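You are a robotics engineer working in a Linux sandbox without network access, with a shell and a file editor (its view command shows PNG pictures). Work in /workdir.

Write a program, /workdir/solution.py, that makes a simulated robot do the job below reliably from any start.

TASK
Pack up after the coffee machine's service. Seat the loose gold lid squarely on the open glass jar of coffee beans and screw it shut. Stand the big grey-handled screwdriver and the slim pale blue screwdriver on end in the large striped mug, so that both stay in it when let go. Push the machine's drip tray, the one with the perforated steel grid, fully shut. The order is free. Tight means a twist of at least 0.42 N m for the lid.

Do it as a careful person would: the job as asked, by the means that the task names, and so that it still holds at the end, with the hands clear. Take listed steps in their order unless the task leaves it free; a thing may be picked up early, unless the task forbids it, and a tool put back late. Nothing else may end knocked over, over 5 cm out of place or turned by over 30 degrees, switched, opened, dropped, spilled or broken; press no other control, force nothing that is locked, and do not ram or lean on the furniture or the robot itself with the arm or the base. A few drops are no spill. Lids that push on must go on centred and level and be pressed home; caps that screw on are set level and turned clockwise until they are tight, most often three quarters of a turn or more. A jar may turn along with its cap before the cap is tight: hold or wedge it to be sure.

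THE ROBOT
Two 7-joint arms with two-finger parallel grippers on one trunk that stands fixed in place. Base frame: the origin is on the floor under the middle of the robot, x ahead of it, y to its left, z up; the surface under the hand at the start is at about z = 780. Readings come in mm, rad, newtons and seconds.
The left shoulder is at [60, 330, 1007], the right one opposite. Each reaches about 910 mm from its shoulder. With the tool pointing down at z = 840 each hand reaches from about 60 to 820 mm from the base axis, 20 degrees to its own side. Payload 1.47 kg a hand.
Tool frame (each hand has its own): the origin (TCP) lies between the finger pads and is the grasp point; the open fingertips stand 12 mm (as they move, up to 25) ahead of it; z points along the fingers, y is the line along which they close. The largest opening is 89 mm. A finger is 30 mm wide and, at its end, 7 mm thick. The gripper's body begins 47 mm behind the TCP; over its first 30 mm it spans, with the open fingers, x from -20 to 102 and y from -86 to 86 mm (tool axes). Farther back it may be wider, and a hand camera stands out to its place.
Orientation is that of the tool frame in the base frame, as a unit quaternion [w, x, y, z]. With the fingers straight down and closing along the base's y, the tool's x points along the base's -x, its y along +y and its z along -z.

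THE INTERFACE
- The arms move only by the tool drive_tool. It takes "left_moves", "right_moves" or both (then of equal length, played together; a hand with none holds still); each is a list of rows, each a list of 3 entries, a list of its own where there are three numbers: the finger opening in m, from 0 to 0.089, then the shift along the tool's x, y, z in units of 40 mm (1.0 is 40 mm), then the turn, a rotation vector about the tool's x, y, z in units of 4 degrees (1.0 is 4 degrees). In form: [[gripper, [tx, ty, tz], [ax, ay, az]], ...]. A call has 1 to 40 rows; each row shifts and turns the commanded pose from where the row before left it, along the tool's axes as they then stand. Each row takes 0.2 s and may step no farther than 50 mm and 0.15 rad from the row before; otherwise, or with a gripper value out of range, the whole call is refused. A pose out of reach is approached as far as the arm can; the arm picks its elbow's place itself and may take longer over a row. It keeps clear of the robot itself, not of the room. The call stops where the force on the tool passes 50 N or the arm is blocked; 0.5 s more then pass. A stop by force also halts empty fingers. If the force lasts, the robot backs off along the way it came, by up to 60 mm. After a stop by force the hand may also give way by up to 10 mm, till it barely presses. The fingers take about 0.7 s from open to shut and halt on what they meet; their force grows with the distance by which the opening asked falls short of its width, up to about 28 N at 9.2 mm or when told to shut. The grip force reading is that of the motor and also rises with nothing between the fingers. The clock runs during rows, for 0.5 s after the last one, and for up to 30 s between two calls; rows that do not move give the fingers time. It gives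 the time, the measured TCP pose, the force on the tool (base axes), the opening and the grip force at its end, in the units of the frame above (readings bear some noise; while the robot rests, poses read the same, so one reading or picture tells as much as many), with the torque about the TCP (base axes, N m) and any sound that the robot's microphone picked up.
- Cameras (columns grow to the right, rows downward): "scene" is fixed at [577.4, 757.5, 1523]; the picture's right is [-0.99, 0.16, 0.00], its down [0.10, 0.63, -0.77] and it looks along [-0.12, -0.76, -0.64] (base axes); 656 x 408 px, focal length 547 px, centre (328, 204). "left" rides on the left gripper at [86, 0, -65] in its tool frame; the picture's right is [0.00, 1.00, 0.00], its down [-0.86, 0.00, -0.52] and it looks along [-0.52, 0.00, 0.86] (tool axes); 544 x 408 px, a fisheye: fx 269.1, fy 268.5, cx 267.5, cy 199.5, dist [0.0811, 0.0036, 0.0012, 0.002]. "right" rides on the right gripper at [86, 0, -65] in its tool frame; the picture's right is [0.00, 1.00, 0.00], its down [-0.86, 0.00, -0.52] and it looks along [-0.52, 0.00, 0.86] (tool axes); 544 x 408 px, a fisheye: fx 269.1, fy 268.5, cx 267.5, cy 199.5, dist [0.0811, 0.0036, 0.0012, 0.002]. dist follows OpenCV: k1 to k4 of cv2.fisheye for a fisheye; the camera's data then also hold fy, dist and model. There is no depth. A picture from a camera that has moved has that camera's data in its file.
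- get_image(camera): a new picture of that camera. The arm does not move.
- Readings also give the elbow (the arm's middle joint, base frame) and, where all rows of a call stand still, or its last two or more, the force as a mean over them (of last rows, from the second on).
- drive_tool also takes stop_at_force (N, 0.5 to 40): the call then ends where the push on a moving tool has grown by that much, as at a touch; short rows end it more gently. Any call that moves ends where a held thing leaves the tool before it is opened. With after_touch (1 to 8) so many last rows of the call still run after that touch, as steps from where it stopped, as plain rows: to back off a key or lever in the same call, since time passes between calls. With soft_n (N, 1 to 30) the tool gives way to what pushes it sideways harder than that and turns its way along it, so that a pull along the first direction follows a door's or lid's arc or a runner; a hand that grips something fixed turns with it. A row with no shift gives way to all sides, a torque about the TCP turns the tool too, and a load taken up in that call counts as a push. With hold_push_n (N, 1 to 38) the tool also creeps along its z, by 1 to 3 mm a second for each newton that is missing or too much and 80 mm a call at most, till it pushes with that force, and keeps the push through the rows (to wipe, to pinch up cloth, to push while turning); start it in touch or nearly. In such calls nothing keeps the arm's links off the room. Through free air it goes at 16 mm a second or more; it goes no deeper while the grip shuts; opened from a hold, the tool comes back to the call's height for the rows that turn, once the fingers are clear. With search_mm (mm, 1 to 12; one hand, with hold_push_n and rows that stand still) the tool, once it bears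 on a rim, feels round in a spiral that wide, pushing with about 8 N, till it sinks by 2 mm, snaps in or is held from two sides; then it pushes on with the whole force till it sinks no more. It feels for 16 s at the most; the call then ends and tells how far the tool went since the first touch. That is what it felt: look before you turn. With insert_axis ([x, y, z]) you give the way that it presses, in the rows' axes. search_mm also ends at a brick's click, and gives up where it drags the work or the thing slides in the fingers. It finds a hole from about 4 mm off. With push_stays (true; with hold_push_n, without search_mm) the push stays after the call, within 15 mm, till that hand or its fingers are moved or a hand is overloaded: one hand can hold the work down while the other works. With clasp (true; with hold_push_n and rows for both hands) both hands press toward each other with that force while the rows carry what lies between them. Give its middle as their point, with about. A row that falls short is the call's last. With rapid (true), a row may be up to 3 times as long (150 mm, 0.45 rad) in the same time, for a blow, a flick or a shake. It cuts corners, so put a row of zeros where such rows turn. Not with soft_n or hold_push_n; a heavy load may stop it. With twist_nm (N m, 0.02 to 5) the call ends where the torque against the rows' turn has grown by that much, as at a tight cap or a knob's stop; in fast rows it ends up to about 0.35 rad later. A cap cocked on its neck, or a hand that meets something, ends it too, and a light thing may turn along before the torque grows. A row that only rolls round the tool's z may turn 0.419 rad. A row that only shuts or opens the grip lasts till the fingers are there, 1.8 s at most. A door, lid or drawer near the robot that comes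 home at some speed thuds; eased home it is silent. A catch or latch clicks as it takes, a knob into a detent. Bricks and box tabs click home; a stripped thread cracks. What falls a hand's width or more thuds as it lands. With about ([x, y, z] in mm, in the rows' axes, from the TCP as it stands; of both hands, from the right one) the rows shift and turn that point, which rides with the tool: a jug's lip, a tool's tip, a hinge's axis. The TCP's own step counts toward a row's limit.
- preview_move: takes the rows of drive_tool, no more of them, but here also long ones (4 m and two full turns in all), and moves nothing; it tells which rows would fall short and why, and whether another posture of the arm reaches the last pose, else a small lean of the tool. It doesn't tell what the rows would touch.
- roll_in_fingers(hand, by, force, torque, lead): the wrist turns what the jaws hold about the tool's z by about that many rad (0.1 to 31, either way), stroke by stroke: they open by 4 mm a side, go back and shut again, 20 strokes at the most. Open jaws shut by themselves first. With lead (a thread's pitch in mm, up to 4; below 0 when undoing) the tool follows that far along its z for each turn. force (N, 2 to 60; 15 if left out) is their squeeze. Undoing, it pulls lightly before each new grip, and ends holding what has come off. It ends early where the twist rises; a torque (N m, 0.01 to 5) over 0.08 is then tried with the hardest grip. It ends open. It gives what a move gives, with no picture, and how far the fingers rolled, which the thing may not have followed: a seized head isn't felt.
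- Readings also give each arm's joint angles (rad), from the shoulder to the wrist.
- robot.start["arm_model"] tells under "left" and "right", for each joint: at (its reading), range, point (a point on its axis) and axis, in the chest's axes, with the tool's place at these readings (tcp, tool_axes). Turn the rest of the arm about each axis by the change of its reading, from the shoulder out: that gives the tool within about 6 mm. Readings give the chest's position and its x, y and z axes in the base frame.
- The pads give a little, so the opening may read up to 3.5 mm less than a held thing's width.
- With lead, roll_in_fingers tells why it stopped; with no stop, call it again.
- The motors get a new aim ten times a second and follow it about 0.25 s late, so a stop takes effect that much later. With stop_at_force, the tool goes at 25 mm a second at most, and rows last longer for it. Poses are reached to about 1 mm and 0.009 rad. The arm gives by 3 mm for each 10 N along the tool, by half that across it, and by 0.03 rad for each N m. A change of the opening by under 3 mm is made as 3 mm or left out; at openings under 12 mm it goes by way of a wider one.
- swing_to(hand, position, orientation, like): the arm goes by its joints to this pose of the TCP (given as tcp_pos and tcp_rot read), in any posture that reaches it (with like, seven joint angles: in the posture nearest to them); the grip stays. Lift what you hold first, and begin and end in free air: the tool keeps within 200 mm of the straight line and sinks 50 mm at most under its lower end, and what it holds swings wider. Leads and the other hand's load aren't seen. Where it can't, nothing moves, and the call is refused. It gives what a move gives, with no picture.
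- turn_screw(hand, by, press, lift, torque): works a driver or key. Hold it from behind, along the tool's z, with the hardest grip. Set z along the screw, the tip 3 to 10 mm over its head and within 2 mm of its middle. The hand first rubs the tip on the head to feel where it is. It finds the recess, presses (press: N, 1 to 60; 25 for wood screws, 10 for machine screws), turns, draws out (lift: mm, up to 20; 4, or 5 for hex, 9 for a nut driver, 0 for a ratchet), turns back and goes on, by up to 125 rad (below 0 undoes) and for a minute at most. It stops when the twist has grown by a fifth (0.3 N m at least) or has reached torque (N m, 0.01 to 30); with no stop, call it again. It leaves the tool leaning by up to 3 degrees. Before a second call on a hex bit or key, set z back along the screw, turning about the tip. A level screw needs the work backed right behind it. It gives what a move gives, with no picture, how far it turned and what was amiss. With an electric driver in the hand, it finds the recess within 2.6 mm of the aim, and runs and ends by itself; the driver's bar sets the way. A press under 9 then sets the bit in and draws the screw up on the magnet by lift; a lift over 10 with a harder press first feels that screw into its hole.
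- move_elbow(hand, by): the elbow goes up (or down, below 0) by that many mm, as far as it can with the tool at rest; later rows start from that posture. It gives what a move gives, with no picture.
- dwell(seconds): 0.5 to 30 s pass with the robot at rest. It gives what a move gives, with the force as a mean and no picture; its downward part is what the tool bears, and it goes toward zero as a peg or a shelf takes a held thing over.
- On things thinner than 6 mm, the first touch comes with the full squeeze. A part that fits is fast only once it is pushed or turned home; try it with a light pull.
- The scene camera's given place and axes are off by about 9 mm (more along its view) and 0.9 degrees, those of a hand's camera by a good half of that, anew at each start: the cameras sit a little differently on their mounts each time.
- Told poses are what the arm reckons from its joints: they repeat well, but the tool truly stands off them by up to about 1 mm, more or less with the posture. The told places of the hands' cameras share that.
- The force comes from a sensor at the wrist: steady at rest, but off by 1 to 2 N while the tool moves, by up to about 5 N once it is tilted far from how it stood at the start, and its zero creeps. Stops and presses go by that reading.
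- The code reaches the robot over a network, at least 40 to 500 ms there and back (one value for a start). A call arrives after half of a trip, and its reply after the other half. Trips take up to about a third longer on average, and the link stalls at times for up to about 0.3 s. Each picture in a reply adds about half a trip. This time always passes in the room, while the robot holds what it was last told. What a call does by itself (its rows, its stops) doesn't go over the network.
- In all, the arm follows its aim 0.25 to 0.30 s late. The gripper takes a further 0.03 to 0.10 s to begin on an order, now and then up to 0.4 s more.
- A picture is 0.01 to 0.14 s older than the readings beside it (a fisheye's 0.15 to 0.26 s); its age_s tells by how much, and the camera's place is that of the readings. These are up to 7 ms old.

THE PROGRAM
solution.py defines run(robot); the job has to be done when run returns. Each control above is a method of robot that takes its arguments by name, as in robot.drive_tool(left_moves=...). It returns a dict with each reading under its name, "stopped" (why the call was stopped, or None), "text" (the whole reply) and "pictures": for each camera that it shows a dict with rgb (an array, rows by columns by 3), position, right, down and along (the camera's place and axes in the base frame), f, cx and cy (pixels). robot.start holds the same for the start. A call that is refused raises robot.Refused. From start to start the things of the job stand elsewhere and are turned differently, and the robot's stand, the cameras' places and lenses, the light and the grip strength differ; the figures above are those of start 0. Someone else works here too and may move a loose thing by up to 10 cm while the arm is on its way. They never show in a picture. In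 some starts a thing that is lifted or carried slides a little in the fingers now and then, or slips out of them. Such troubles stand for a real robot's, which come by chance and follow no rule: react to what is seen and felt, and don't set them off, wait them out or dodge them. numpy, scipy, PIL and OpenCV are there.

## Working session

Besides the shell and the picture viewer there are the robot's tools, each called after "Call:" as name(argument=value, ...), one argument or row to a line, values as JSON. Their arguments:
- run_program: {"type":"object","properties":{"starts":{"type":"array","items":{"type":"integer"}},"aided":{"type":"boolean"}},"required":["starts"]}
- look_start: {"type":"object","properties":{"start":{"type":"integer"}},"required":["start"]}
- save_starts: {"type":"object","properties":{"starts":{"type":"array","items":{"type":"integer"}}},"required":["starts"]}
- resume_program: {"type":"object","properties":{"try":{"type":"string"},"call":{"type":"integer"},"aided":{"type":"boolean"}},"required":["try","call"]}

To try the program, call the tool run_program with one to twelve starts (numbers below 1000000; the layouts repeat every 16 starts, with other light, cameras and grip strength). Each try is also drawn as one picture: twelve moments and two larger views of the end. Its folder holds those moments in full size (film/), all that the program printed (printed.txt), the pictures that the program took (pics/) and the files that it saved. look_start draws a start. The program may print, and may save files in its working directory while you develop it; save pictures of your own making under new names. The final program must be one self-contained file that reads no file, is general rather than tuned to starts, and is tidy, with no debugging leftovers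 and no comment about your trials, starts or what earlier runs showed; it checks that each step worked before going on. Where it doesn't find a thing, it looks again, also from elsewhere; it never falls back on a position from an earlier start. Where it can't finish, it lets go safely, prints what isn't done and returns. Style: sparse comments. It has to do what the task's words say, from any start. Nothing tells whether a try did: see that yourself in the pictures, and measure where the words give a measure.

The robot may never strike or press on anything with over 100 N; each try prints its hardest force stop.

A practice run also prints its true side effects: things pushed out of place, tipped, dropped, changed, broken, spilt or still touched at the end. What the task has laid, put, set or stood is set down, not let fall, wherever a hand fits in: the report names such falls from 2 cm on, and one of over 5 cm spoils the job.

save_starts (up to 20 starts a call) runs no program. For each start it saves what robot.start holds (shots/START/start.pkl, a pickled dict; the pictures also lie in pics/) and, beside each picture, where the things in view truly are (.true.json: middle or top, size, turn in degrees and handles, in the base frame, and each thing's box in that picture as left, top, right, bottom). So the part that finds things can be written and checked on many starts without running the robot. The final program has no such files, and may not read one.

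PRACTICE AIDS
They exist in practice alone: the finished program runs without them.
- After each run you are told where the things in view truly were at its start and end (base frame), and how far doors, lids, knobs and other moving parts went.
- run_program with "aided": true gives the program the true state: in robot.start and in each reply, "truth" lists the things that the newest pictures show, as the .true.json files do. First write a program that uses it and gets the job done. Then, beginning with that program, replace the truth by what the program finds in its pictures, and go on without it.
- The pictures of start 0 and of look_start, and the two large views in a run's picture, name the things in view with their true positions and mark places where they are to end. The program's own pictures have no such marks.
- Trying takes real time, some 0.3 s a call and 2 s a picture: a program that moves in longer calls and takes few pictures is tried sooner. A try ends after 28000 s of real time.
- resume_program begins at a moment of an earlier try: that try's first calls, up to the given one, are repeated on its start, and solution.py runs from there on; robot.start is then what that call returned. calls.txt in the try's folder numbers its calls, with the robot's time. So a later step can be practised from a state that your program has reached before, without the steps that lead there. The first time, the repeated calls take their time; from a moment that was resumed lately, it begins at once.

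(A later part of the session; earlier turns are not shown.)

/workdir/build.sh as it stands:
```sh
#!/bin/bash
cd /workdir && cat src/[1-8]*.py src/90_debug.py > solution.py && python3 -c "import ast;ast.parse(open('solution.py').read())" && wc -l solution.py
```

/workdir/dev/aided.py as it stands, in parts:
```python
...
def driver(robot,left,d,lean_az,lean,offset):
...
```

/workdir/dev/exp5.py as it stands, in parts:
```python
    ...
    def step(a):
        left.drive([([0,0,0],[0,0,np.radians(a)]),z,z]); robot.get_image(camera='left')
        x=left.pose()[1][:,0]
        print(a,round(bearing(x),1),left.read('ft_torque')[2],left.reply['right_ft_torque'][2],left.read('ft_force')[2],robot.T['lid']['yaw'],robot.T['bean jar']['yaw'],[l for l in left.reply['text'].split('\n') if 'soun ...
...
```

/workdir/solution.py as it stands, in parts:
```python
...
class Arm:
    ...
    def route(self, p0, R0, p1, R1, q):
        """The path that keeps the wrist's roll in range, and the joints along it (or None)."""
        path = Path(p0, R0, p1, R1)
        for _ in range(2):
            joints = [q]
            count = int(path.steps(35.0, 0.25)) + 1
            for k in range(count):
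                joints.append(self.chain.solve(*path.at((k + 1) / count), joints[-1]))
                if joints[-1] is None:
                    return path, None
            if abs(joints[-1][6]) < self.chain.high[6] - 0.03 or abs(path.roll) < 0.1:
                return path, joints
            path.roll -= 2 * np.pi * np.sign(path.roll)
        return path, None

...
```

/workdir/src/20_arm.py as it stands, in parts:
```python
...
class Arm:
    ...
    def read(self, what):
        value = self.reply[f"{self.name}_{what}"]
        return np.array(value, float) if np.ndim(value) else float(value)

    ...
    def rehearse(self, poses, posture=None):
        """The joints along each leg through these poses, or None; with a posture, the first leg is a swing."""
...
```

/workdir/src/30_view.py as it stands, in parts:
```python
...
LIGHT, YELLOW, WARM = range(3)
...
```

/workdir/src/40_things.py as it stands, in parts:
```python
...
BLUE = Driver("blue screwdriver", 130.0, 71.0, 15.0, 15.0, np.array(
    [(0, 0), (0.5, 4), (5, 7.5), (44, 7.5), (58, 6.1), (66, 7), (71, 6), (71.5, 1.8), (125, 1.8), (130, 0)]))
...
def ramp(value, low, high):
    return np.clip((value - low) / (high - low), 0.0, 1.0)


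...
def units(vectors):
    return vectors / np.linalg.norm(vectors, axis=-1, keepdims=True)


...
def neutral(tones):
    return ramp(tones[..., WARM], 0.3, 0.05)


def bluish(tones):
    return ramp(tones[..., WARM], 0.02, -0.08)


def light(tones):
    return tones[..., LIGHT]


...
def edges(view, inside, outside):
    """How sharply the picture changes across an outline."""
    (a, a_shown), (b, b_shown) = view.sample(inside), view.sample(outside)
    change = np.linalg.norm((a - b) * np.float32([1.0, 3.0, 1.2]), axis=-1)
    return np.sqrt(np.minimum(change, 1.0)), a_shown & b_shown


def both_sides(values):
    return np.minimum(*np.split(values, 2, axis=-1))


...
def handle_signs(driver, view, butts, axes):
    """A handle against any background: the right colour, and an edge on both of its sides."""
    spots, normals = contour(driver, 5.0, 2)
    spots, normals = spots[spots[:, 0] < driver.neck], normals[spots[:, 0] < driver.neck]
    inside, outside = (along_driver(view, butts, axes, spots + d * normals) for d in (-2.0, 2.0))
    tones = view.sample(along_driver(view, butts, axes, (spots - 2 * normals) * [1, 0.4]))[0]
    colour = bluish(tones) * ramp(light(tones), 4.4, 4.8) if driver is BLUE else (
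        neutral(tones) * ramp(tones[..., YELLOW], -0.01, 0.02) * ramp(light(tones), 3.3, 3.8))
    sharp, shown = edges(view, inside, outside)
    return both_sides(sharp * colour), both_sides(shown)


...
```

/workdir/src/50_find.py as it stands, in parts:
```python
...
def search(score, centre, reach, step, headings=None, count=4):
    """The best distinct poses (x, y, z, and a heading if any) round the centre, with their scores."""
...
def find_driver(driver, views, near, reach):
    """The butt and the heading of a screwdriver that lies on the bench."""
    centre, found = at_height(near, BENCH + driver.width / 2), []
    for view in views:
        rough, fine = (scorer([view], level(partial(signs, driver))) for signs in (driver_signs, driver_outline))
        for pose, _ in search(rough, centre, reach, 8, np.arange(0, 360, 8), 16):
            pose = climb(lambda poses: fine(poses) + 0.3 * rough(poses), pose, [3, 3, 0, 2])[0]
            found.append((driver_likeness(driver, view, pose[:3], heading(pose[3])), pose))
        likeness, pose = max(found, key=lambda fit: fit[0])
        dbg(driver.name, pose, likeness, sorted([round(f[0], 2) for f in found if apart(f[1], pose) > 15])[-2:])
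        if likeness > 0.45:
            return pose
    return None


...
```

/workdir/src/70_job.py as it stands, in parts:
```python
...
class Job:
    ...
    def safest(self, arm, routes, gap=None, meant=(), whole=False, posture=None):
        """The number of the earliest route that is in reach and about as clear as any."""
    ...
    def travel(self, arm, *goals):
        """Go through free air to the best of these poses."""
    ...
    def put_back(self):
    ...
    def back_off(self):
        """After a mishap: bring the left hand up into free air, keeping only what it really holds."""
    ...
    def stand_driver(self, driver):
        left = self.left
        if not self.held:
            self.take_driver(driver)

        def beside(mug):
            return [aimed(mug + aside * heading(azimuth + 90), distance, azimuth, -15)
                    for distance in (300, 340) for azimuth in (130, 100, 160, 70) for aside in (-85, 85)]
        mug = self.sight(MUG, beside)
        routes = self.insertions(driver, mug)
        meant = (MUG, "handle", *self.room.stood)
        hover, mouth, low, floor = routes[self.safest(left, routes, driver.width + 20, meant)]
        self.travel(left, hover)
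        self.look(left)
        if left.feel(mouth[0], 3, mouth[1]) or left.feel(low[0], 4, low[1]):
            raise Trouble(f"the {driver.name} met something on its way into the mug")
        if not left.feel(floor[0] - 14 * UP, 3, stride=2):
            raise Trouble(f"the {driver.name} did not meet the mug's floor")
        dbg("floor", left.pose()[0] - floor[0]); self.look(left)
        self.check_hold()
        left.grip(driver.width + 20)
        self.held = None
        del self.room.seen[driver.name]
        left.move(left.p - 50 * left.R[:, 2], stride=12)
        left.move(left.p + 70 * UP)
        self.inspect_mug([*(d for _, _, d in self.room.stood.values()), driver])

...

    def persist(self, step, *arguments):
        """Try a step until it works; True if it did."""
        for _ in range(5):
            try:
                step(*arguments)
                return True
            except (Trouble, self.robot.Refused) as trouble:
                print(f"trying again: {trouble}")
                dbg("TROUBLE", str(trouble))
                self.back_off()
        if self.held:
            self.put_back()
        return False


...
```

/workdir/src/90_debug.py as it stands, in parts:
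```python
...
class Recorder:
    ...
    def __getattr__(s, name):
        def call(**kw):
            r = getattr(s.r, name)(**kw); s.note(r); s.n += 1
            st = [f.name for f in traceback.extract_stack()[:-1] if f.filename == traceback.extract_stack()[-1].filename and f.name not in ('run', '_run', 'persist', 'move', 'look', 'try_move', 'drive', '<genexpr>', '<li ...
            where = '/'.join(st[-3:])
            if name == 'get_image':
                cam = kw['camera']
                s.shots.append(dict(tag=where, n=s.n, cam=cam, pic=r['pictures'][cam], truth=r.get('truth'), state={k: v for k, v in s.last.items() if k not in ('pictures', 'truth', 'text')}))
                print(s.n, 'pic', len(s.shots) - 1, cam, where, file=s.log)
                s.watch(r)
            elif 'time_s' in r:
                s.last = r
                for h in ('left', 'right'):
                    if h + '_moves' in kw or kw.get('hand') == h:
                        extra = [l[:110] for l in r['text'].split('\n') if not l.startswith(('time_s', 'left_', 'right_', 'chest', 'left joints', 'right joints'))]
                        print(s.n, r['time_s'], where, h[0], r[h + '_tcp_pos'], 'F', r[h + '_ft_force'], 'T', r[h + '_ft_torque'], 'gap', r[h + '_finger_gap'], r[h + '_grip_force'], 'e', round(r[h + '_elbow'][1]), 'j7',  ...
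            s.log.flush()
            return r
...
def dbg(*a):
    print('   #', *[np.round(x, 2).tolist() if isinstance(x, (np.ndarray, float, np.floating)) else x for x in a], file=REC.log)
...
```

View /workdir/dev/z.png

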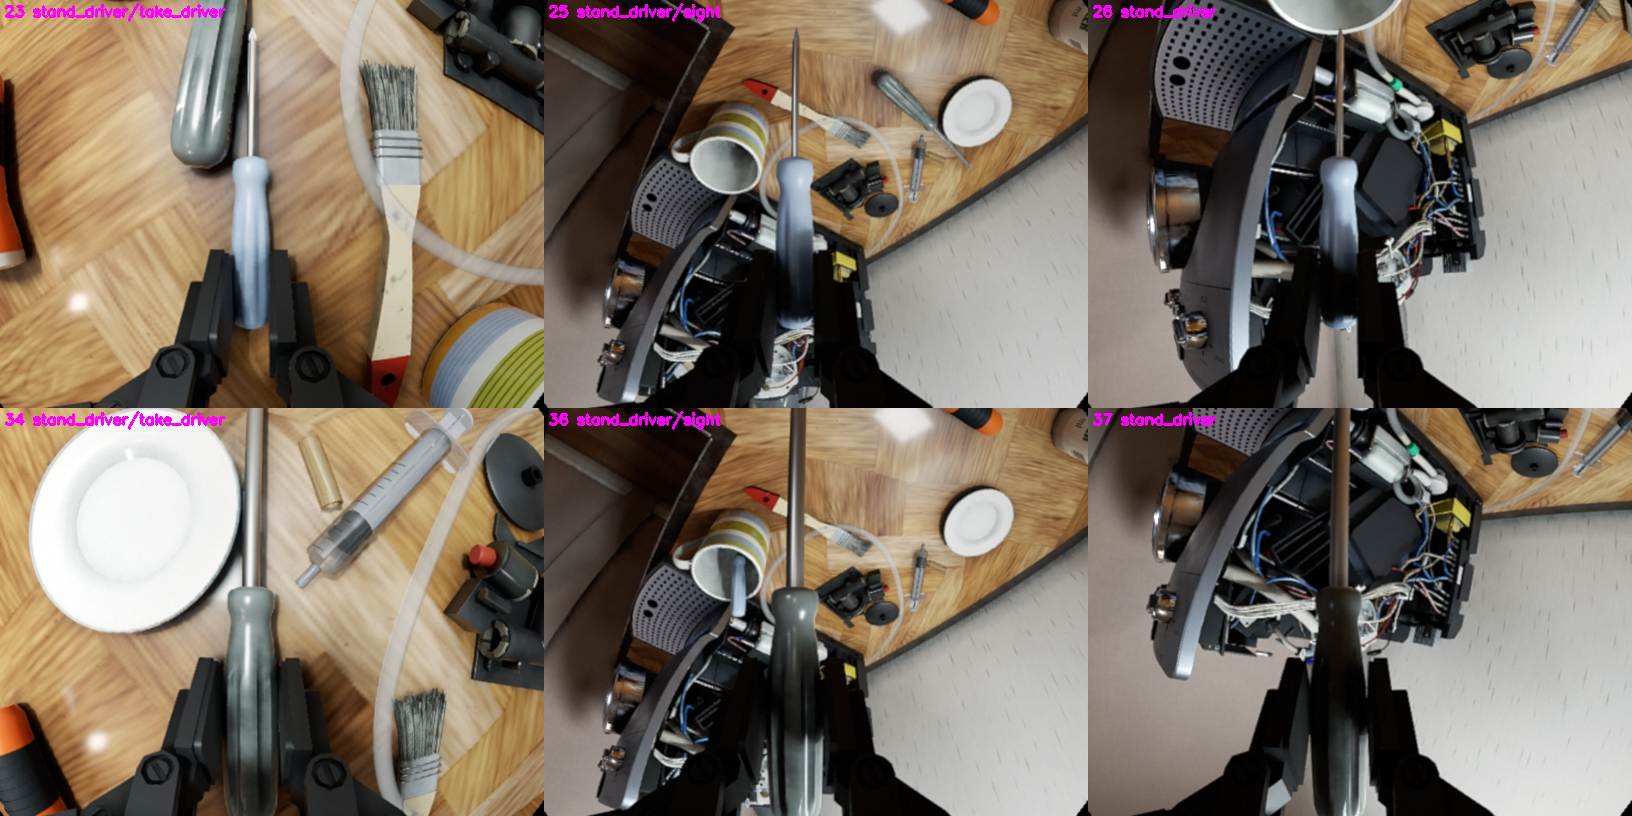

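```bash
cd /workdir && python3 - <<'EOF'
import re
def sub(f,a,b,n=1):
    s=open(f).read(); assert s.count(a)>=1,(f,a); open(f,'w').write(s.replace(a,b) if n==0 else s.replace(a,b,n))
sub('src/50_find.py','if likeness > 0.45:','if likeness > (0.6 if driver is BLUE else 0.48):')
sub('src/40_things.py',"""    colour = bluish(tones) * ramp(light(tones), 4.4, 4.8) if driver is BLUE else (
        neutral(tones) * ramp(tones[..., YELLOW], -0.01, 0.02) * ramp(light(tones), 3.3, 3.8))
    sharp, shown = edges(view, inside, outside)
    return both_sides(sharp * colour), both_sides(shown)""","""    colour = bluish(tones) * ramp(light(tones), 4.4, 4.8) if driver is BLUE else (
        neutral(tones) * ramp(tones[..., YELLOW], -0.01, 0.02) * ramp(light(tones), 3.0, 3.4))
    sharp, shown = edges(view, inside, outside)
    sideways = np.linalg.norm(np.cross(axes, units(butts - view.eye)), axis=1, keepdims=True)
    return both_sides(sharp * colour) * ramp(sideways, 0.0, 0.3), both_sides(shown)""")
sub('src/70_job.py',"""        hover, mouth, low, floor = routes[self.safest(left, routes, driver.width + 20, meant)]
        self.travel(left, hover)
""","""        for _ in range(2):
            hover, mouth, low, floor = routes[self.safest(left, routes, driver.width + 20, meant)]
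            self.travel(left, hover)
            if left.rehearse([mouth, low, floor]):
                break
""")
sub('src/70_job.py',"""        for _ in range(5):
            try:
                step(*arguments)
                return True
            except (Trouble, self.robot.Refused) as trouble:
                print(f"trying again: {trouble}")
                dbg("TROUBLE", str(trouble))
                self.back_off()
        if self.held:
            self.put_back()
        return False
""","""        for _ in range(5):
            if self.attempt(step, *arguments):
                return True
            self.attempt(self.back_off)
        if self.held:
            self.attempt(self.put_back)
        return False
""")
sub('src/70_job.py',"""    def persist(self, step""","""    def attempt(self, step, *arguments):
        try:
            step(*arguments)
            return True
        except (Trouble, self.robot.Refused) as trouble:
            print(f"setback: {trouble}")
            dbg("TROUBLE", str(trouble))
            return False

    def persist(self, step""")
sub('src/90_debug.py',"'persist', 'move'","'persist', 'attempt', 'move'")
EOF
cd dev && python3 t2.py; cd .. && ./build.sh
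```

```text
013_start0 empty 0.2 - 0.43 -
013_start0 blue 0.67 [ 3. -6.  3.] 0.38 -
013_start0 both 0.74 [ 2. -4.  2.] 0.65 [ 5. -2.  4.]
    blue sight 0.79 nfirm 0.75
    grey sight 0.72 nfirm 0.68
014_start17 empty 0.22 - 0.33 -
014_start17 blue 0.64 [-2. -4.  2.] 0.47 -
014_start17 both 0.65 [-2. -7.  4.] 0.49 [-38. -10.  16.]
    blue sight 0.68 sight 0.66 sight 0.71 nfirm 0.74
    grey sight 0.72 nfirm 0.64 sight 0.77 nfirm 0.68 sight 0.73 nfirm 0.66
014_start22 empty 0.25 - 0.43 -
014_start22 blue 0.7 [ 3. -2.  2.] 0.37 -
014_start22 both 0.69 [ 3. -3.  2.] 0.65 [3. 2. 5.]
    blue sight 0.78 nfirm 0.8
    grey sight 0.72 nfirm 0.63 sight 0.69 nfirm 0.62
014_start26 empty 0.24 - 0.44 -
014_start26 blue 0.72 [ 3. -4.  3.] 0.38 -
014_start26 both 0.8 [ 3. -4.  2.] 0.66 [ 5. -1.  2.]
    blue sight 0.88 nfirm 0.88
    grey sight 0.78 nfirm 0.72
1320 solution.py
```

Call:
run_program(
  starts=[100,101,102,103,104,105,106,107],
  aided=true,
)

```text
start 100: the program ran to its end; ended at 249 s after 140 calls; force stops 0; side effects: none; picture: runs/015_start100/film.png
truly, at the start (base frame, mm): bean jar middle [353.0, 341.0, 839.0], turned -54.0 degrees; grey screwdriver middle [749.0, 220.0, 791.0], turned -178.0 degrees; striped mug middle [536.0, 41.0, 825.0], turned -149.0 degrees; blue screwdriver middle [638.0, 194.0, 787.0], turned -172.0 degrees; drip tray middle [503.0, -162.0, 805.0], slid to 115.0 (shut 0.0, open 230.0); cup size dial middle [518.0, -75.0, 1056.0], turned to 0.0 degrees (shut 0.0, open 120.0); power key middle [516.0, -128.0, 1053.0], slid to -0.0 (shut 0.0, open 2.0); coffee key middle [515.0, -156.0, 1053.0], slid to -0.0 (shut 0.0, open 2.0); aroma dial middle [518.0, -235.0, 1053.0], turned to 0.0 degrees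 (shut 0.0, open 120.0); lid middle [330.0, 220.0, 787.0], turned 180.0 degrees; coffee spout middle [492.0, -156.0, 927.0], slid to 0.0 (shut 0.0, open 12.0); rail bracket middle [591.0, -218.0, 1057.0], slid to 0.0 (shut 0.0, open 8.0); torch switch middle [613.0, 335.0, 816.0], slid to -0.0 (shut 0.0, open 6.0); drip grid middle [410.0, -149.0, 813.0], turned 180.0 degrees; pocket torch middle [622.0, 339.0, 797.0], turned 20.0 degrees; flat brush middle [609.0, 123.0, 784.0], turned -170.0 degrees
truly, at the end (base frame, mm): bean jar middle [355.0, 342.0, 839.0], turned -55.0 degrees; grey screwdriver middle [582.0, 59.0, 873.0], turned 1.0 degrees; striped mug middle [536.0, 41.0, 825.0], turned -149.0 degrees; blue screwdriver middle [556.0, 47.0, 838.0], turned -62.0 degrees; drip tray middle [618.0, -163.0, 805.0], slid to -0.0 (shut 0.0, open 230.0); cup size dial middle [518.0, -75.0, 1056.0], turned to 0.0 degrees (shut 0.0, open 120.0); coffee spout middle [492.0, -156.0, 926.0], slid to 0.1 (shut 0.0, open 12.0); coffee machine middle [694.0, -149.0, 942.0], turned 180.0 degrees; flat brush middle [609.0, 123.0, 784.0], turned -170.0 degrees; brew unit middle [652.0, -202.0, 945.0], turned 180.0 degrees; drip grid middle [525.0, -149.0, 813.0], turned 180.0 degrees; service door middle [647.0, -251.0, 957.0], turned to -0.0 degrees (shut 0.0, open 100.0); old outlet valve middle [746.0, 66.0, 798.0], turned 180.0 degrees; grounds box middle [655.0, -174.0, 833.0], turned 180.0 degrees; bottle hopper middle [821.0, -200.0, 1113.0], turned 180.0 degrees; feed hose middle [831.0, -124.0, 880.0]
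truly, parts that move: drip tray slides from 0 (shut) to 230 (open) mm: 115 at the start, -0 to 115 on the way, -0 at the end; cup size dial turns from 0 (shut) to 120 (open) degrees: 0 at the start, 0 to 0 on the way, 0 at the end; power key slides from 0 (shut) to 2 (open) mm: -0 at the start, -0 to -0 on the way, -0 at the end; coffee key slides from 0 (shut) to 2 (open) mm: -0 at the start, -0 to -0 on the way, -0 at the end; aroma dial turns from 0 (shut) to 120 (open) degrees: 0 at the start, 0 to 0 on the way, 0 at the end; coffee spout slides from 0 (shut) to 12 (open) mm: 0 at the start, 0 to 0.1 on the way, 0.1 at the end; rail bracket slides from 0 (shut) to 8 (open) mm: 0 at the start, 0 to 0 on the way, -0 at the end; torch switch slides from 0 (shut) to 6 (open) mm: -0 at the start, -0 to -0 on the way, -0 at the end
all done
cpu 18.8

start 101: the program ran to its end; ended at 246 s after 137 calls; force stops 0; side effects: none; picture: runs/015_start101/film.png
truly, at the start (base frame, mm): bean jar middle [307.0, 271.0, 839.0], turned -162.0 degrees; grey screwdriver middle [799.0, 170.0, 791.0], turned -178.0 degrees; striped mug middle [586.0, -9.0, 825.0], turned -149.0 degrees; blue screwdriver middle [688.0, 144.0, 787.0], turned -172.0 degrees; drip tray middle [553.0, -212.0, 805.0], slid to 115.0 (shut 0.0, open 230.0); cup size dial middle [568.0, -124.0, 1056.0], turned to 0.0 degrees (shut 0.0, open 120.0); power key middle [566.0, -178.0, 1053.0], slid to -0.0 (shut 0.0, open 2.0); coffee key middle [565.0, -206.0, 1053.0], slid to -0.0 (shut 0.0, open 2.0); rinse key middle [566.0, -234.0, 1053.0], slid to -0.0 (shut 0.0, open 2.0); aroma dial middle [568.0, -285.0, 1053.0], turned to 0.0 degrees (shut 0.0, open 120.0);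 coffee spout middle [542.0, -206.0, 927.0], slid to 0.0 (shut 0.0, open 12.0); rail bracket middle [642.0, -268.0, 1057.0], slid to 0.0 (shut 0.0, open 8.0); drip grid middle [460.0, -199.0, 813.0], turned -180.0 degrees; lid middle [380.0, 170.0, 787.0], turned -180.0 degrees; grounds box middle [590.0, -224.0, 833.0], turned -180.0 degrees; brew unit middle [702.0, -252.0, 945.0], turned -180.0 degrees
truly, at the end (base frame, mm): bean jar middle [310.0, 271.0, 839.0], turned -161.0 degrees; grey screwdriver middle [632.0, 15.0, 874.0], turned 8.0 degrees; striped mug middle [587.0, -9.0, 825.0], turned -150.0 degrees; blue screwdriver middle [615.0, 2.0, 840.0], turned -63.0 degrees; drip tray middle [668.0, -212.0, 805.0], slid to -0.0 (shut 0.0, open 230.0); cup size dial middle [568.0, -124.0, 1056.0], turned to 0.0 degrees (shut 0.0, open 120.0); coffee spout middle [542.0, -206.0, 926.0], slid to 0.1 (shut 0.0, open 12.0); rail bracket middle [642.0, -268.0, 1057.0], slid to -0.0 (shut 0.0, open 8.0); coffee machine middle [744.0, -198.0, 942.0], turned 180.0 degrees; flat brush middle [659.0, 74.0, 784.0], turned -170.0 degrees; brew unit middle [702.0, -252.0, 945.0], turned -180.0 degrees; drip grid middle [575.0, -199.0, 813.0], turned -180.0 degrees; service door middle [697.0, -301.0, 957.0], turned to 0.0 degrees (shut 0.0, open 100.0); old outlet valve middle [796.0, 16.0, 798.0], turned 180.0 degrees; grounds box middle [705.0, -224.0, 833.0], turned 180.0 degrees; bottle hopper middle [871.0, -250.0, 1113.0], turned 180.0 degrees
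truly, parts that move: drip tray slides from 0 (shut) to 230 (open) mm: 115 at the start, -0 to 115 on the way, -0 at the end; cup size dial turns from 0 (shut) to 120 (open) degrees: 0 at the start, 0 to 0 on the way, 0 at the end; power key slides from 0 (shut) to 2 (open) mm: -0 at the start, -0 to -0 on the way, -0 at the end; coffee key slides from 0 (shut) to 2 (open) mm: -0 at the start, -0 to -0 on the way, -0 at the end; rinse key slides from 0 (shut) to 2 (open) mm: -0 at the start, -0 to -0 on the way, -0 at the end; aroma dial turns from 0 (shut) to 120 (open) degrees: 0 at the start, 0 to 0 on the way, 0 at the end; coffee spout slides from 0 (shut) to 12 (open) mm: 0 at the start, 0 to 0.1 on the way, 0.1 at the end; rail bracket slides from 0 (shut) to 8 (open) mm: 0 at the start, 0 to 0 on the way, -0 at the end
all done
cpu 15.4

start 102: the program ran to its end; ended at 255 s after 139 calls; force stops 0; side effects: none; picture: runs/015_start102/film.png
truly, at the start (base frame, mm): bean jar middle [284.0, 346.0, 839.0], turned 17.0 degrees; grey screwdriver middle [749.0, 220.0, 791.0], turned -178.0 degrees; striped mug middle [536.0, 41.0, 825.0], turned -149.0 degrees; blue screwdriver middle [638.0, 194.0, 787.0], turned -172.0 degrees; drip tray middle [503.0, -162.0, 805.0], slid to 115.0 (shut 0.0, open 230.0); cup size dial middle [518.0, -74.0, 1056.0], turned to 0.0 degrees (shut 0.0, open 120.0); power key middle [516.0, -128.0, 1053.0], slid to -0.0 (shut 0.0, open 2.0); coffee key middle [515.0, -156.0, 1053.0], slid to -0.0 (shut 0.0, open 2.0); rinse key middle [516.0, -184.0, 1053.0], slid to -0.0 (shut 0.0, open 2.0); aroma dial middle [518.0, -235.0, 1053.0], turned to 0.0 degrees (shut 0.0, open 120.0); coffee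 spout middle [492.0, -156.0, 927.0], slid to 0.0 (shut 0.0, open 12.0); rail bracket middle [592.0, -218.0, 1057.0], slid to 0.0 (shut 0.0, open 8.0); drip grid middle [410.0, -149.0, 813.0], turned -180.0 degrees; lid middle [330.0, 220.0, 787.0], turned -180.0 degrees; brew unit middle [652.0, -202.0, 945.0], turned -180.0 degrees; grounds box middle [540.0, -174.0, 833.0], turned -180.0 degrees
truly, at the end (base frame, mm): bean jar middle [280.0, 344.0, 839.0], turned 18.0 degrees; grey screwdriver middle [570.0, 77.0, 872.0], turned 42.0 degrees; striped mug middle [536.0, 42.0, 825.0], turned -150.0 degrees; blue screwdriver middle [559.0, 52.0, 839.0], turned -54.0 degrees; drip tray middle [618.0, -162.0, 805.0], slid to -0.0 (shut 0.0, open 230.0); cup size dial middle [518.0, -74.0, 1056.0], turned to 0.0 degrees (shut 0.0, open 120.0); power key middle [516.0, -128.0, 1053.0], slid to -0.0 (shut 0.0, open 2.0); coffee key middle [515.0, -156.0, 1053.0], slid to -0.0 (shut 0.0, open 2.0); rinse key middle [516.0, -184.0, 1053.0], slid to -0.0 (shut 0.0, open 2.0); coffee spout middle [492.0, -156.0, 926.0], slid to 0.1 (shut 0.0, open 12.0); aroma dial middle [518.0, -235.0, 1053.0], turned to 0.0 degrees (shut 0.0, open 120.0); rail bracket middle [592.0, -218.0, 1057.0], slid to -0.0 (shut 0.0, open 8.0); flat brush middle [609.0, 124.0, 784.0], turned -170.0 degrees; coffee machine middle [694.0, -148.0, 942.0], turned 180.0 degrees; drip grid middle [525.0, -149.0, 813.0], turned 180.0 degrees; old outlet valve middle [746.0, 66.0, 798.0], turned 180.0 degrees
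truly, parts that move: drip tray slides from 0 (shut) to 230 (open) mm: 115 at the start, -0 to 115 on the way, -0 at the end; cup size dial turns from 0 (shut) to 120 (open) degrees: 0 at the start, 0 to 0 on the way, 0 at the end; power key slides from 0 (shut) to 2 (open) mm: -0 at the start, -0 to -0 on the way, -0 at the end; coffee key slides from 0 (shut) to 2 (open) mm: -0 at the start, -0 to -0 on the way, -0 at the end; rinse key slides from 0 (shut) to 2 (open) mm: -0 at the start, -0 to -0 on the way, -0 at the end; aroma dial turns from 0 (shut) to 120 (open) degrees: 0 at the start, 0 to 0 on the way, 0 at the end; coffee spout slides from 0 (shut) to 12 (open) mm: 0 at the start, 0 to 0.1 on the way, 0.1 at the end; rail bracket slides from 0 (shut) to 8 (open) mm: 0 at the start, 0 to 0 on the way, -0 at the end
all done
cpu 19.7

start 103: the program ran to its end; ended at 244 s after 134 calls; force stops 0; side effects: none; picture: runs/015_start103/film.png
truly, at the start (base frame, mm): bean jar middle [442.0, 240.0, 839.0], turned 69.0 degrees; grey screwdriver middle [749.0, 170.0, 791.0], turned -178.0 degrees; striped mug middle [536.0, -9.0, 825.0], turned -149.0 degrees; blue screwdriver middle [638.0, 144.0, 787.0], turned -172.0 degrees; drip tray middle [503.0, -212.0, 805.0], slid to 115.0 (shut 0.0, open 230.0); cup size dial middle [518.0, -125.0, 1056.0], turned to 0.0 degrees (shut 0.0, open 120.0); power key middle [516.0, -178.0, 1053.0], slid to -0.0 (shut 0.0, open 2.0); coffee key middle [515.0, -206.0, 1053.0], slid to -0.0 (shut 0.0, open 2.0); rinse key middle [516.0, -234.0, 1053.0], slid to -0.0 (shut 0.0, open 2.0); aroma dial middle [518.0, -285.0, 1053.0], turned to 0.0 degrees (shut 0.0, open 120.0); coffee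 spout middle [492.0, -206.0, 927.0], slid to 0.0 (shut 0.0, open 12.0); rail bracket middle [591.0, -268.0, 1057.0], slid to 0.0 (shut 0.0, open 8.0); drip grid middle [410.0, -199.0, 813.0], turned 180.0 degrees; torch switch middle [613.0, 285.0, 816.0], slid to -0.0 (shut 0.0, open 6.0); lid middle [750.0, 400.0, 933.0], turned -100.0 degrees; grounds box middle [540.0, -224.0, 833.0], turned 180.0 degrees
truly, at the end (base frame, mm): bean jar middle [442.0, 239.0, 839.0], turned 67.0 degrees; grey screwdriver middle [583.0, 6.0, 872.0], turned -2.0 degrees; striped mug middle [536.0, -9.0, 825.0], turned -149.0 degrees; blue screwdriver middle [556.0, -4.0, 839.0], turned -61.0 degrees; drip tray middle [618.0, -213.0, 805.0], slid to 0.0 (shut 0.0, open 230.0); cup size dial middle [518.0, -125.0, 1056.0], turned to 0.0 degrees (shut 0.0, open 120.0); power key middle [516.0, -178.0, 1053.0], slid to -0.0 (shut 0.0, open 2.0); coffee key middle [515.0, -206.0, 1053.0], slid to -0.0 (shut 0.0, open 2.0); rinse key middle [516.0, -234.0, 1053.0], slid to -0.0 (shut 0.0, open 2.0); coffee spout middle [492.0, -206.0, 926.0], slid to 0.1 (shut 0.0, open 12.0); aroma dial middle [518.0, -285.0, 1053.0], turned to 0.0 degrees (shut 0.0, open 120.0); front rail screw middle [580.0, -262.0, 1055.0], turned to 0.0 degrees (shut 0.0, open 720.0); rail bracket middle [591.0, -268.0, 1057.0], slid to 0.0 (shut 0.0, open 8.0); flat brush middle [609.0, 73.0, 784.0], turned -170.0 degrees; lid middle [442.0, 239.0, 894.0], turned 177.0 degrees; coffee machine middle [694.0, -199.0, 942.0], turned 180.0 degrees
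truly, parts that move: drip tray slides from 0 (shut) to 230 (open) mm: 115 at the start, -0 to 115 on the way, 0 at the end; cup size dial turns from 0 (shut) to 120 (open) degrees: 0 at the start, 0 to 0 on the way, 0 at the end; power key slides from 0 (shut) to 2 (open) mm: -0 at the start, -0 to -0 on the way, -0 at the end; coffee key slides from 0 (shut) to 2 (open) mm: -0 at the start, -0 to -0 on the way, -0 at the end; rinse key slides from 0 (shut) to 2 (open) mm: -0 at the start, -0 to -0 on the way, -0 at the end; aroma dial turns from 0 (shut) to 120 (open) degrees: 0 at the start, 0 to 0 on the way, 0 at the end; coffee spout slides from 0 (shut) to 12 (open) mm: 0 at the start, 0 to 0.1 on the way, 0.1 at the end; rail bracket slides from 0 (shut) to 8 (open) mm: 0 at the start, 0 to 0 on the way, 0 at the end
all done
cpu 15.8

start 104: the program ran to its end; ended at 296 s after 141 calls; force stops 0; side effects: none; picture: runs/015_start104/film.png
truly, at the start (base frame, mm): bean jar middle [550.0, 330.0, 839.0], turned -81.0 degrees; grey screwdriver middle [799.0, 220.0, 791.0], turned -178.0 degrees; striped mug middle [586.0, 41.0, 825.0], turned -149.0 degrees; blue screwdriver middle [688.0, 194.0, 787.0], turned -172.0 degrees; drip tray middle [553.0, -163.0, 805.0], slid to 115.0 (shut 0.0, open 230.0); cup size dial middle [568.0, -75.0, 1056.0], turned to 0.0 degrees (shut 0.0, open 120.0); power key middle [566.0, -128.0, 1053.0], slid to -0.0 (shut 0.0, open 2.0); coffee key middle [565.0, -156.0, 1053.0], slid to -0.0 (shut 0.0, open 2.0); rinse key middle [566.0, -184.0, 1053.0], slid to -0.0 (shut 0.0, open 2.0); lid middle [380.0, 220.0, 787.0], turned 180.0 degrees; aroma dial middle [568.0, -235.0, 1053.0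], turned to 0.0 degrees (shut 0.0, open 120.0); coffee spout middle [542.0, -156.0, 927.0], slid to 0.0 (shut 0.0, open 12.0); rail bracket middle [641.0, -218.0, 1057.0], slid to 0.0 (shut 0.0, open 8.0); drip grid middle [460.0, -149.0, 813.0], turned 180.0 degrees; torch switch middle [663.0, 335.0, 816.0], slid to -0.0 (shut 0.0, open 6.0); pocket torch middle [672.0, 339.0, 797.0], turned 20.0 degrees
truly, at the end (base frame, mm): bean jar middle [548.0, 331.0, 839.0], turned -81.0 degrees; grey screwdriver middle [633.0, 54.0, 872.0], turned -5.0 degrees; striped mug middle [586.0, 41.0, 825.0], turned -149.0 degrees; blue screwdriver middle [606.0, 45.0, 840.0], turned -65.0 degrees; drip tray middle [668.0, -163.0, 805.0], slid to -0.0 (shut 0.0, open 230.0); cup size dial middle [568.0, -75.0, 1056.0], turned to 0.0 degrees (shut 0.0, open 120.0); coffee spout middle [542.0, -156.0, 926.0], slid to 0.1 (shut 0.0, open 12.0); flat brush middle [659.0, 123.0, 784.0], turned -170.0 degrees; lid middle [548.0, 331.0, 894.0], turned -174.0 degrees; coffee machine middle [744.0, -149.0, 942.0], turned 180.0 degrees; rail bracket middle [641.0, -218.0, 1057.0], slid to 0.0 (shut 0.0, open 8.0); old outlet valve middle [796.0, 66.0, 798.0], turned 180.0 degrees; brew unit middle [702.0, -202.0, 945.0], turned 180.0 degrees; drip grid middle [575.0, -149.0, 813.0], turned 180.0 degrees; torch switch middle [663.0, 335.0, 816.0], slid to -0.0 (shut 0.0, open 6.0); syringe middle [833.0, 167.0, 788.0], turned -41.0 degrees
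truly, parts that move: drip tray slides from 0 (shut) to 230 (open) mm: 115 at the start, -0 to 115 on the way, -0 at the end; cup size dial turns from 0 (shut) to 120 (open) degrees: 0 at the start, 0 to 0 on the way, 0 at the end; power key slides from 0 (shut) to 2 (open) mm: -0 at the start, -0 to -0 on the way, -0 at the end; coffee key slides from 0 (shut) to 2 (open) mm: -0 at the start, -0 to -0 on the way, -0 at the end; rinse key slides from 0 (shut) to 2 (open) mm: -0 at the start, -0 to -0 on the way, -0 at the end; aroma dial turns from 0 (shut) to 120 (open) degrees: 0 at the start, 0 to 0 on the way, 0 at the end; coffee spout slides from 0 (shut) to 12 (open) mm: 0 at the start, 0 to 0.1 on the way, 0.1 at the end; rail bracket slides from 0 (shut) to 8 (open) mm: 0 at the start, 0 to 0 on the way, 0 at the end
all done
cpu 30.2

start 105: the program ran to its end; ended at 270 s after 138 calls; force stops 0; side effects: none; picture: runs/015_start105/film.png
truly, at the start (base frame, mm): bean jar middle [407.0, 328.0, 839.0], turned -5.0 degrees; grey screwdriver middle [799.0, 170.0, 791.0], turned -178.0 degrees; striped mug middle [586.0, -9.0, 825.0], turned -149.0 degrees; blue screwdriver middle [688.0, 144.0, 787.0], turned -172.0 degrees; drip tray middle [553.0, -212.0, 805.0], slid to 115.0 (shut 0.0, open 230.0); cup size dial middle [568.0, -124.0, 1056.0], turned to 0.0 degrees (shut 0.0, open 120.0); power key middle [566.0, -178.0, 1053.0], slid to -0.0 (shut 0.0, open 2.0); coffee key middle [565.0, -206.0, 1053.0], slid to -0.0 (shut 0.0, open 2.0); coffee spout middle [542.0, -206.0, 927.0], slid to 0.0 (shut 0.0, open 12.0); aroma dial middle [568.0, -285.0, 1053.0], turned to 0.0 degrees (shut 0.0, open 120.0); drip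 grid middle [460.0, -199.0, 813.0], turned -180.0 degrees; lid middle [380.0, 170.0, 787.0], turned -180.0 degrees; rail bracket middle [642.0, -268.0, 1057.0], slid to 0.0 (shut 0.0, open 8.0); grounds box middle [590.0, -224.0, 833.0], turned -180.0 degrees; brew unit middle [702.0, -252.0, 945.0], turned -180.0 degrees; service door middle [697.0, -301.0, 957.0], turned to 0.0 degrees (shut 0.0, open 100.0)
truly, at the end (base frame, mm): bean jar middle [403.0, 328.0, 839.0], turned -5.0 degrees; grey screwdriver middle [631.0, 13.0, 873.0], turned 6.0 degrees; striped mug middle [586.0, -9.0, 825.0], turned -149.0 degrees; blue screwdriver middle [607.0, -1.0, 839.0], turned -50.0 degrees; drip tray middle [668.0, -212.0, 805.0], slid to -0.0 (shut 0.0, open 230.0); cup size dial middle [568.0, -124.0, 1056.0], turned to 0.0 degrees (shut 0.0, open 120.0); power key middle [566.0, -178.0, 1053.0], slid to -0.0 (shut 0.0, open 2.0); coffee spout middle [542.0, -206.0, 926.0], slid to 0.1 (shut 0.0, open 12.0); flat brush middle [659.0, 74.0, 784.0], turned -170.0 degrees; front rail screw middle [630.0, -262.0, 1055.0], turned to 0.0 degrees (shut 0.0, open 720.0); coffee machine middle [744.0, -198.0, 942.0], turned 180.0 degrees; rail bracket middle [642.0, -268.0, 1057.0], slid to 0.0 (shut 0.0, open 8.0); old outlet valve middle [796.0, 16.0, 798.0], turned 180.0 degrees; brew unit middle [702.0, -252.0, 945.0], turned -180.0 degrees; drip grid middle [575.0, -199.0, 813.0], turned 180.0 degrees; torch switch middle [663.0, 286.0, 816.0], slid to -0.0 (shut 0.0, open 6.0)
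truly, parts that move: drip tray slides from 0 (shut) to 230 (open) mm: 115 at the start, -0 to 115 on the way, -0 at the end; cup size dial turns from 0 (shut) to 120 (open) degrees: 0 at the start, 0 to 0 on the way, 0 at the end; power key slides from 0 (shut) to 2 (open) mm: -0 at the start, -0 to -0 on the way, -0 at the end; coffee key slides from 0 (shut) to 2 (open) mm: -0 at the start, -0 to -0 on the way, -0 at the end; coffee spout slides from 0 (shut) to 12 (open) mm: 0 at the start, 0 to 0.1 on the way, 0.1 at the end; aroma dial turns from 0 (shut) to 120 (open) degrees: 0 at the start, 0 to 0 on the way, 0 at the end; rail bracket slides from 0 (shut) to 8 (open) mm: 0 at the start, 0 to 0 on the way, 0 at the end; service door turns from 0 (shut) to 100 (open) degrees: 0 at the start, 0 to 0 on the way, 0 at the end
all done
cpu 15.8

start 106: the program ran to its end; ended at 261 s after 138 calls; force stops 0; side effects: none; picture: runs/015_start106/film.png
truly, at the start (base frame, mm): bean jar middle [498.0, 406.0, 839.0], turned 179.0 degrees; grey screwdriver middle [799.0, 170.0, 791.0], turned -178.0 degrees; striped mug middle [586.0, -9.0, 825.0], turned -149.0 degrees; blue screwdriver middle [688.0, 144.0, 787.0], turned -172.0 degrees; drip tray middle [553.0, -212.0, 805.0], slid to 115.0 (shut 0.0, open 230.0); cup size dial middle [568.0, -124.0, 1056.0], turned to 0.0 degrees (shut 0.0, open 120.0); power key middle [566.0, -178.0, 1053.0], slid to -0.0 (shut 0.0, open 2.0); coffee key middle [565.0, -206.0, 1053.0], slid to -0.0 (shut 0.0, open 2.0); rinse key middle [566.0, -234.0, 1053.0], slid to -0.0 (shut 0.0, open 2.0); coffee spout middle [542.0, -206.0, 927.0], slid to 0.0 (shut 0.0, open 12.0); aroma dial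 middle [568.0, -285.0, 1053.0], turned to 0.0 degrees (shut 0.0, open 120.0); rail bracket middle [642.0, -268.0, 1057.0], slid to 0.0 (shut 0.0, open 8.0); drip grid middle [460.0, -199.0, 813.0], turned -180.0 degrees; lid middle [380.0, 170.0, 787.0], turned -180.0 degrees; grounds box middle [590.0, -224.0, 833.0], turned -180.0 degrees; brew unit middle [702.0, -252.0, 945.0], turned -180.0 degrees
truly, at the end (base frame, mm): bean jar middle [496.0, 404.0, 839.0], turned 180.0 degrees; grey screwdriver middle [633.0, 5.0, 873.0], turned -7.0 degrees; striped mug middle [586.0, -9.0, 825.0], turned -149.0 degrees; blue screwdriver middle [609.0, -3.0, 839.0], turned -83.0 degrees; drip tray middle [668.0, -212.0, 805.0], slid to -0.0 (shut 0.0, open 230.0); cup size dial middle [568.0, -124.0, 1056.0], turned to 0.0 degrees (shut 0.0, open 120.0); coffee spout middle [542.0, -206.0, 926.0], slid to 0.1 (shut 0.0, open 12.0); flat brush middle [659.0, 74.0, 784.0], turned -170.0 degrees; coffee machine middle [744.0, -198.0, 942.0], turned 180.0 degrees; rail bracket middle [642.0, -268.0, 1057.0], slid to -0.0 (shut 0.0, open 8.0); old outlet valve middle [796.0, 16.0, 798.0], turned 180.0 degrees; brew unit middle [702.0, -252.0, 945.0], turned -180.0 degrees; drip grid middle [575.0, -199.0, 813.0], turned 180.0 degrees; torch switch middle [663.0, 286.0, 816.0], slid to -0.0 (shut 0.0, open 6.0); syringe middle [833.0, 117.0, 788.0], turned -41.0 degrees; service door middle [697.0, -301.0, 957.0], turned to 0.0 degrees (shut 0.0, open 100.0)
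truly, parts that move: drip tray slides from 0 (shut) to 230 (open) mm: 115 at the start, -0 to 115 on the way, -0 at the end; cup size dial turns from 0 (shut) to 120 (open) degrees: 0 at the start, 0 to 0 on the way, 0 at the end; power key slides from 0 (shut) to 2 (open) mm: -0 at the start, -0 to -0 on the way, -0 at the end; coffee key slides from 0 (shut) to 2 (open) mm: -0 at the start, -0 to -0 on the way, -0 at the end; rinse key slides from 0 (shut) to 2 (open) mm: -0 at the start, -0 to -0 on the way, -0 at the end; coffee spout slides from 0 (shut) to 12 (open) mm: 0 at the start, 0 to 0.1 on the way, 0.1 at the end; aroma dial turns from 0 (shut) to 120 (open) degrees: 0 at the start, 0 to 0 on the way, 0 at the end; rail bracket slides from 0 (shut) to 8 (open) mm: 0 at the start, 0 to 0 on the way, -0 at the end
all done
cpu 16.2

start 107: the program ran to its end; ended at 294 s after 133 calls; force stops 0; side effects: none; picture: runs/015_start107/film.png
truly, at the start (base frame, mm): bean jar middle [475.0, 180.0, 839.0], turned -115.0 degrees; grey screwdriver middle [749.0, 170.0, 791.0], turned -178.0 degrees; striped mug middle [536.0, -9.0, 825.0], turned -149.0 degrees; blue screwdriver middle [638.0, 144.0, 787.0], turned -172.0 degrees; drip tray middle [503.0, -212.0, 805.0], slid to 115.0 (shut 0.0, open 230.0); cup size dial middle [518.0, -124.0, 1056.0], turned to 0.0 degrees (shut 0.0, open 120.0); power key middle [516.0, -178.0, 1053.0], slid to -0.0 (shut 0.0, open 2.0); coffee key middle [515.0, -206.0, 1053.0], slid to -0.0 (shut 0.0, open 2.0); rinse key middle [516.0, -234.0, 1053.0], slid to -0.0 (shut 0.0, open 2.0); coffee spout middle [492.0, -206.0, 927.0], slid to 0.0 (shut 0.0, open 12.0); aroma dial middle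 [518.0, -285.0, 1053.0], turned to 0.0 degrees (shut 0.0, open 120.0); rail bracket middle [592.0, -268.0, 1057.0], slid to 0.0 (shut 0.0, open 8.0); drip grid middle [410.0, -199.0, 813.0], turned -180.0 degrees; grounds box middle [540.0, -224.0, 833.0], turned -180.0 degrees; lid middle [330.0, 170.0, 787.0], turned -180.0 degrees; brew unit middle [652.0, -252.0, 945.0], turned -180.0 degrees
truly, at the end (base frame, mm): bean jar middle [475.0, 182.0, 839.0], turned -115.0 degrees; grey screwdriver middle [583.0, -2.0, 873.0], turned -15.0 degrees; striped mug middle [536.0, -9.0, 825.0], turned -149.0 degrees; blue screwdriver middle [554.0, -6.0, 838.0], turned -110.0 degrees; drip tray middle [618.0, -212.0, 805.0], slid to -0.0 (shut 0.0, open 230.0); cup size dial middle [518.0, -124.0, 1056.0], turned to 0.0 degrees (shut 0.0, open 120.0); power key middle [516.0, -178.0, 1053.0], slid to -0.0 (shut 0.0, open 2.0); coffee key middle [515.0, -206.0, 1053.0], slid to -0.0 (shut 0.0, open 2.0); rinse key middle [516.0, -234.0, 1053.0], slid to -0.0 (shut 0.0, open 2.0); coffee spout middle [492.0, -206.0, 926.0], slid to 0.1 (shut 0.0, open 12.0); lid middle [475.0, 182.0, 894.0], turned -158.0 degrees; rail bracket middle [592.0, -268.0, 1057.0], slid to 0.0 (shut 0.0, open 8.0); coffee machine middle [694.0, -198.0, 942.0], turned 180.0 degrees; flat brush middle [609.0, 74.0, 784.0], turned -170.0 degrees; brew unit middle [652.0, -252.0, 945.0], turned -180.0 degrees; drip grid middle [525.0, -199.0, 813.0], turned 180.0 degrees
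truly, parts that move: drip tray slides from 0 (shut) to 230 (open) mm: 115 at the start, -0 to 115 on the way, -0 at the end; cup size dial turns from 0 (shut) to 120 (open) degrees: 0 at the start, 0 to 0 on the way, 0 at the end; power key slides from 0 (shut) to 2 (open) mm: -0 at the start, -0 to -0 on the way, -0 at the end; coffee key slides from 0 (shut) to 2 (open) mm: -0 at the start, -0 to -0 on the way, -0 at the end; rinse key slides from 0 (shut) to 2 (open) mm: -0 at the start, -0 to -0 on the way, -0 at the end; coffee spout slides from 0 (shut) to 12 (open) mm: 0 at the start, 0 to 0.1 on the way, 0.1 at the end; aroma dial turns from 0 (shut) to 120 (open) degrees: 0 at the start, 0 to 0 on the way, 0 at the end; rail bracket slides from 0 (shut) to 8 (open) mm: 0 at the start, 0 to 0 on the way, 0 at the end
all done
cpu 17.5
```

```bash
cd /workdir && cat > dev/sm.py <<'EOF'
import sys,glob,re,numpy as np
for d in sorted(glob.glob(f'/workdir/runs/{sys.argv[1]}*')):
    L=open(d+'/log.txt').read().split('\n'); g=lambda k:[l.split(k)[1].strip() for l in L if k in l]
    print('==',d.split('/')[-1], 'surveys',sum('pic' in l and 'survey' in l for l in L)//5, 'cal',[x.split(']')[1] for x in g('# calibration')])
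    def last(x): return x.split(']')[-1].split()[0]
    r={}
    for x in g('# round'): r.setdefault(x.split('_')[0],[]).append(x.split(']')[1].split()[0])
    r['tray']=[last(x) for x in g('# tray')]
    for n in ('blue','grey'): r[n]=[x.split(']')[1].split()[0] for x in g(f'# {n} screwdriver')]
    print('  ',' '.join(k+':'+','.join(s.lstrip('0') for s in v) for k,v in r.items()))
    print('   seat',g('# seat'),g('# searched'),'turn',g('# turned')[-1:],'floor',g('# floor'),'stand',[x.split(']')[1].split()[0] for x in g('# standing')])
    H={}
    for x in g('@ held'): H.setdefault(x.split()[0],[]).append(eval(re.search(r'\[.*?\]',x).group()))
    for k,v in H.items():
        v=np.array(v)
        if np.ptp(v,axis=0).max()>3: print('   slide',k,v.tolist())
    for x in g('@ moved'):
        a,b=[np.array(eval(y)) for y in re.findall(r'\[.*?\]',x)]
        if np.linalg.norm(a-b)>8 and abs(a[2]-b[2])<8 and b[2]<845 and not ('blue' in x and b[2]>830): print('   moved',x)
    for l in L:
        if re.search('TROUBLE|thud|leant|crack|left the tool|slid|# joints',l): print('   !',l[:40],'..',l[-110:] if len(l)>150 else l[40:])
EOF
python3 dev/sm.py 015
```

```text
== 015_start100 surveys 1 cal [' 0.43 1245']
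   lid:.97,1.0,1.0 jar:.7,.86 mug:.84,.84,.77,.8,.69 tray:.97,.89 blue:.88,.82,.86 grey:.36,.68,.77,.68
   seat ['[0.27, 0.0, 0.44]'] [] turn ['261.98 0.64'] floor ['[0.37, -0.42, 1.52]', '[-0.48, -0.43, 2.96]'] stand ['0.72', '0.83', '0.74']
== 015_start101 surveys 1 cal [' 0.34 1396']
   lid:1.0,1.0,.91 jar:.77,.86 mug:.85,.82,.73,.79,.65 tray:.99,.93 blue:.92,.91,.94 grey:.53,.76,.82
   seat ['[0.63, -0.71, 6.62]'] ['[2.83, -3.11, -2.48]'] turn ['261.59 0.64'] floor ['[0.91, -0.35, 0.25]', '[-0.27, 0.14, 2.44]'] stand ['0.73', '0.7', '0.69']
   slide blue [[34.7, 2.7, 47.3], [34.3, 2.4, 47.0], [34.4, 0.2, 47.5], [33.8, -0.4, 47.9], [34.3, 0.0, 47.3]]
== 015_start102 surveys 1 cal [' 0.3 1156']
   lid:.99,1.0,.83 jar:.68,.83 mug:.84,.84,.74,.8,.65 tray:.91,.93 blue:.88,.82,.83 grey:.25,.65,.72,.71
   seat ['[0.09, 0.55, 9.23]'] ['[1.19, -1.35, -0.17]'] turn ['267.41 0.67'] floor ['[-0.11, -0.22, 3.62]', '[-0.05, -0.05, 5.58]'] stand ['0.66', '0.66', '0.39']
== 015_start103 surveys 1 cal [' 0.3 1095']
   lid:.96,.94,.82 jar:.78,.86 mug:.83,.81,.79,.81,.73 tray:1.0,.95 blue:.94,.86,.89 grey:.78,.74,.74
   seat ['[0.91, -0.42, 7.33]'] ['[-2.29, -1.72, -0.27]'] turn ['262.59 0.65'] floor ['[-0.4, 0.56, 0.94]', '[0.06, -0.06, 3.54]'] stand ['0.73', '0.77', '0.68']
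== 015_start104 surveys 2 cal [' 0.37 1137']
   lid:.96,.77,.76 jar:.46,.8 mug:.85,.8,.7,.79,.7 tray:.91,.92 blue:.73,.69,.77 grey:.21,.47,.47,.47,.47,.5,.68,.69
   seat ['[-0.43, 0.02, -0.4]'] [] turn ['261.83 0.65'] floor ['[1.02, -0.53, 3.36]', '[-0.53, -0.18, 3.1]'] stand ['0.68', '0.73', '0.52']
== 015_start105 surveys 1 cal [' 0.26 1201']
   lid:.99,1.0,1.0 jar:.79,.82 mug:.82,.8,.78,.79,.69 tray:1.0,.86 blue:.9,.83,.87 grey:.69,.8,.73
   seat ['[0.27, 0.26, 7.95]'] ['[-0.73, 0.16, -0.05]'] turn ['260.74 0.64'] floor ['[0.04, -0.29, 2.3]', '[0.65, -0.15, 4.48]'] stand ['0.66', '0.72', '0.63']
== 015_start106 surveys 1 cal [' 0.36 1251']
   lid:.98,1.0,1.0 jar:.69,.9 mug:.86,.84,.77,.79,.68 tray:1.0,.82 blue:.91,.86,.84 grey:.68,.78,.76
   seat ['[0.43, -0.51, 8.25]'] ['[-0.97, -2.11, -0.35]'] turn ['261.07 0.65'] floor ['[0.48, -0.34, 1.77]', '[0.5, 0.45, 4.84]'] stand ['0.75', '0.75', '0.66']
== 015_start107 surveys 1 cal [' 0.23 1097']
   lid:.98,.88,.76 jar:.65,.75 mug:.82,.81,.79,.79,.72 tray:.86,.85 blue:.83,.76,.77 grey:.72,.75,.7
   seat ['[0.14, 0.05, -0.38]'] [] turn ['262.54 0.65'] floor ['[-0.27, 0.41, 2.74]', '[0.53, -0.24, 3.96]'] stand ['0.66', '0.73', '0.62']
```

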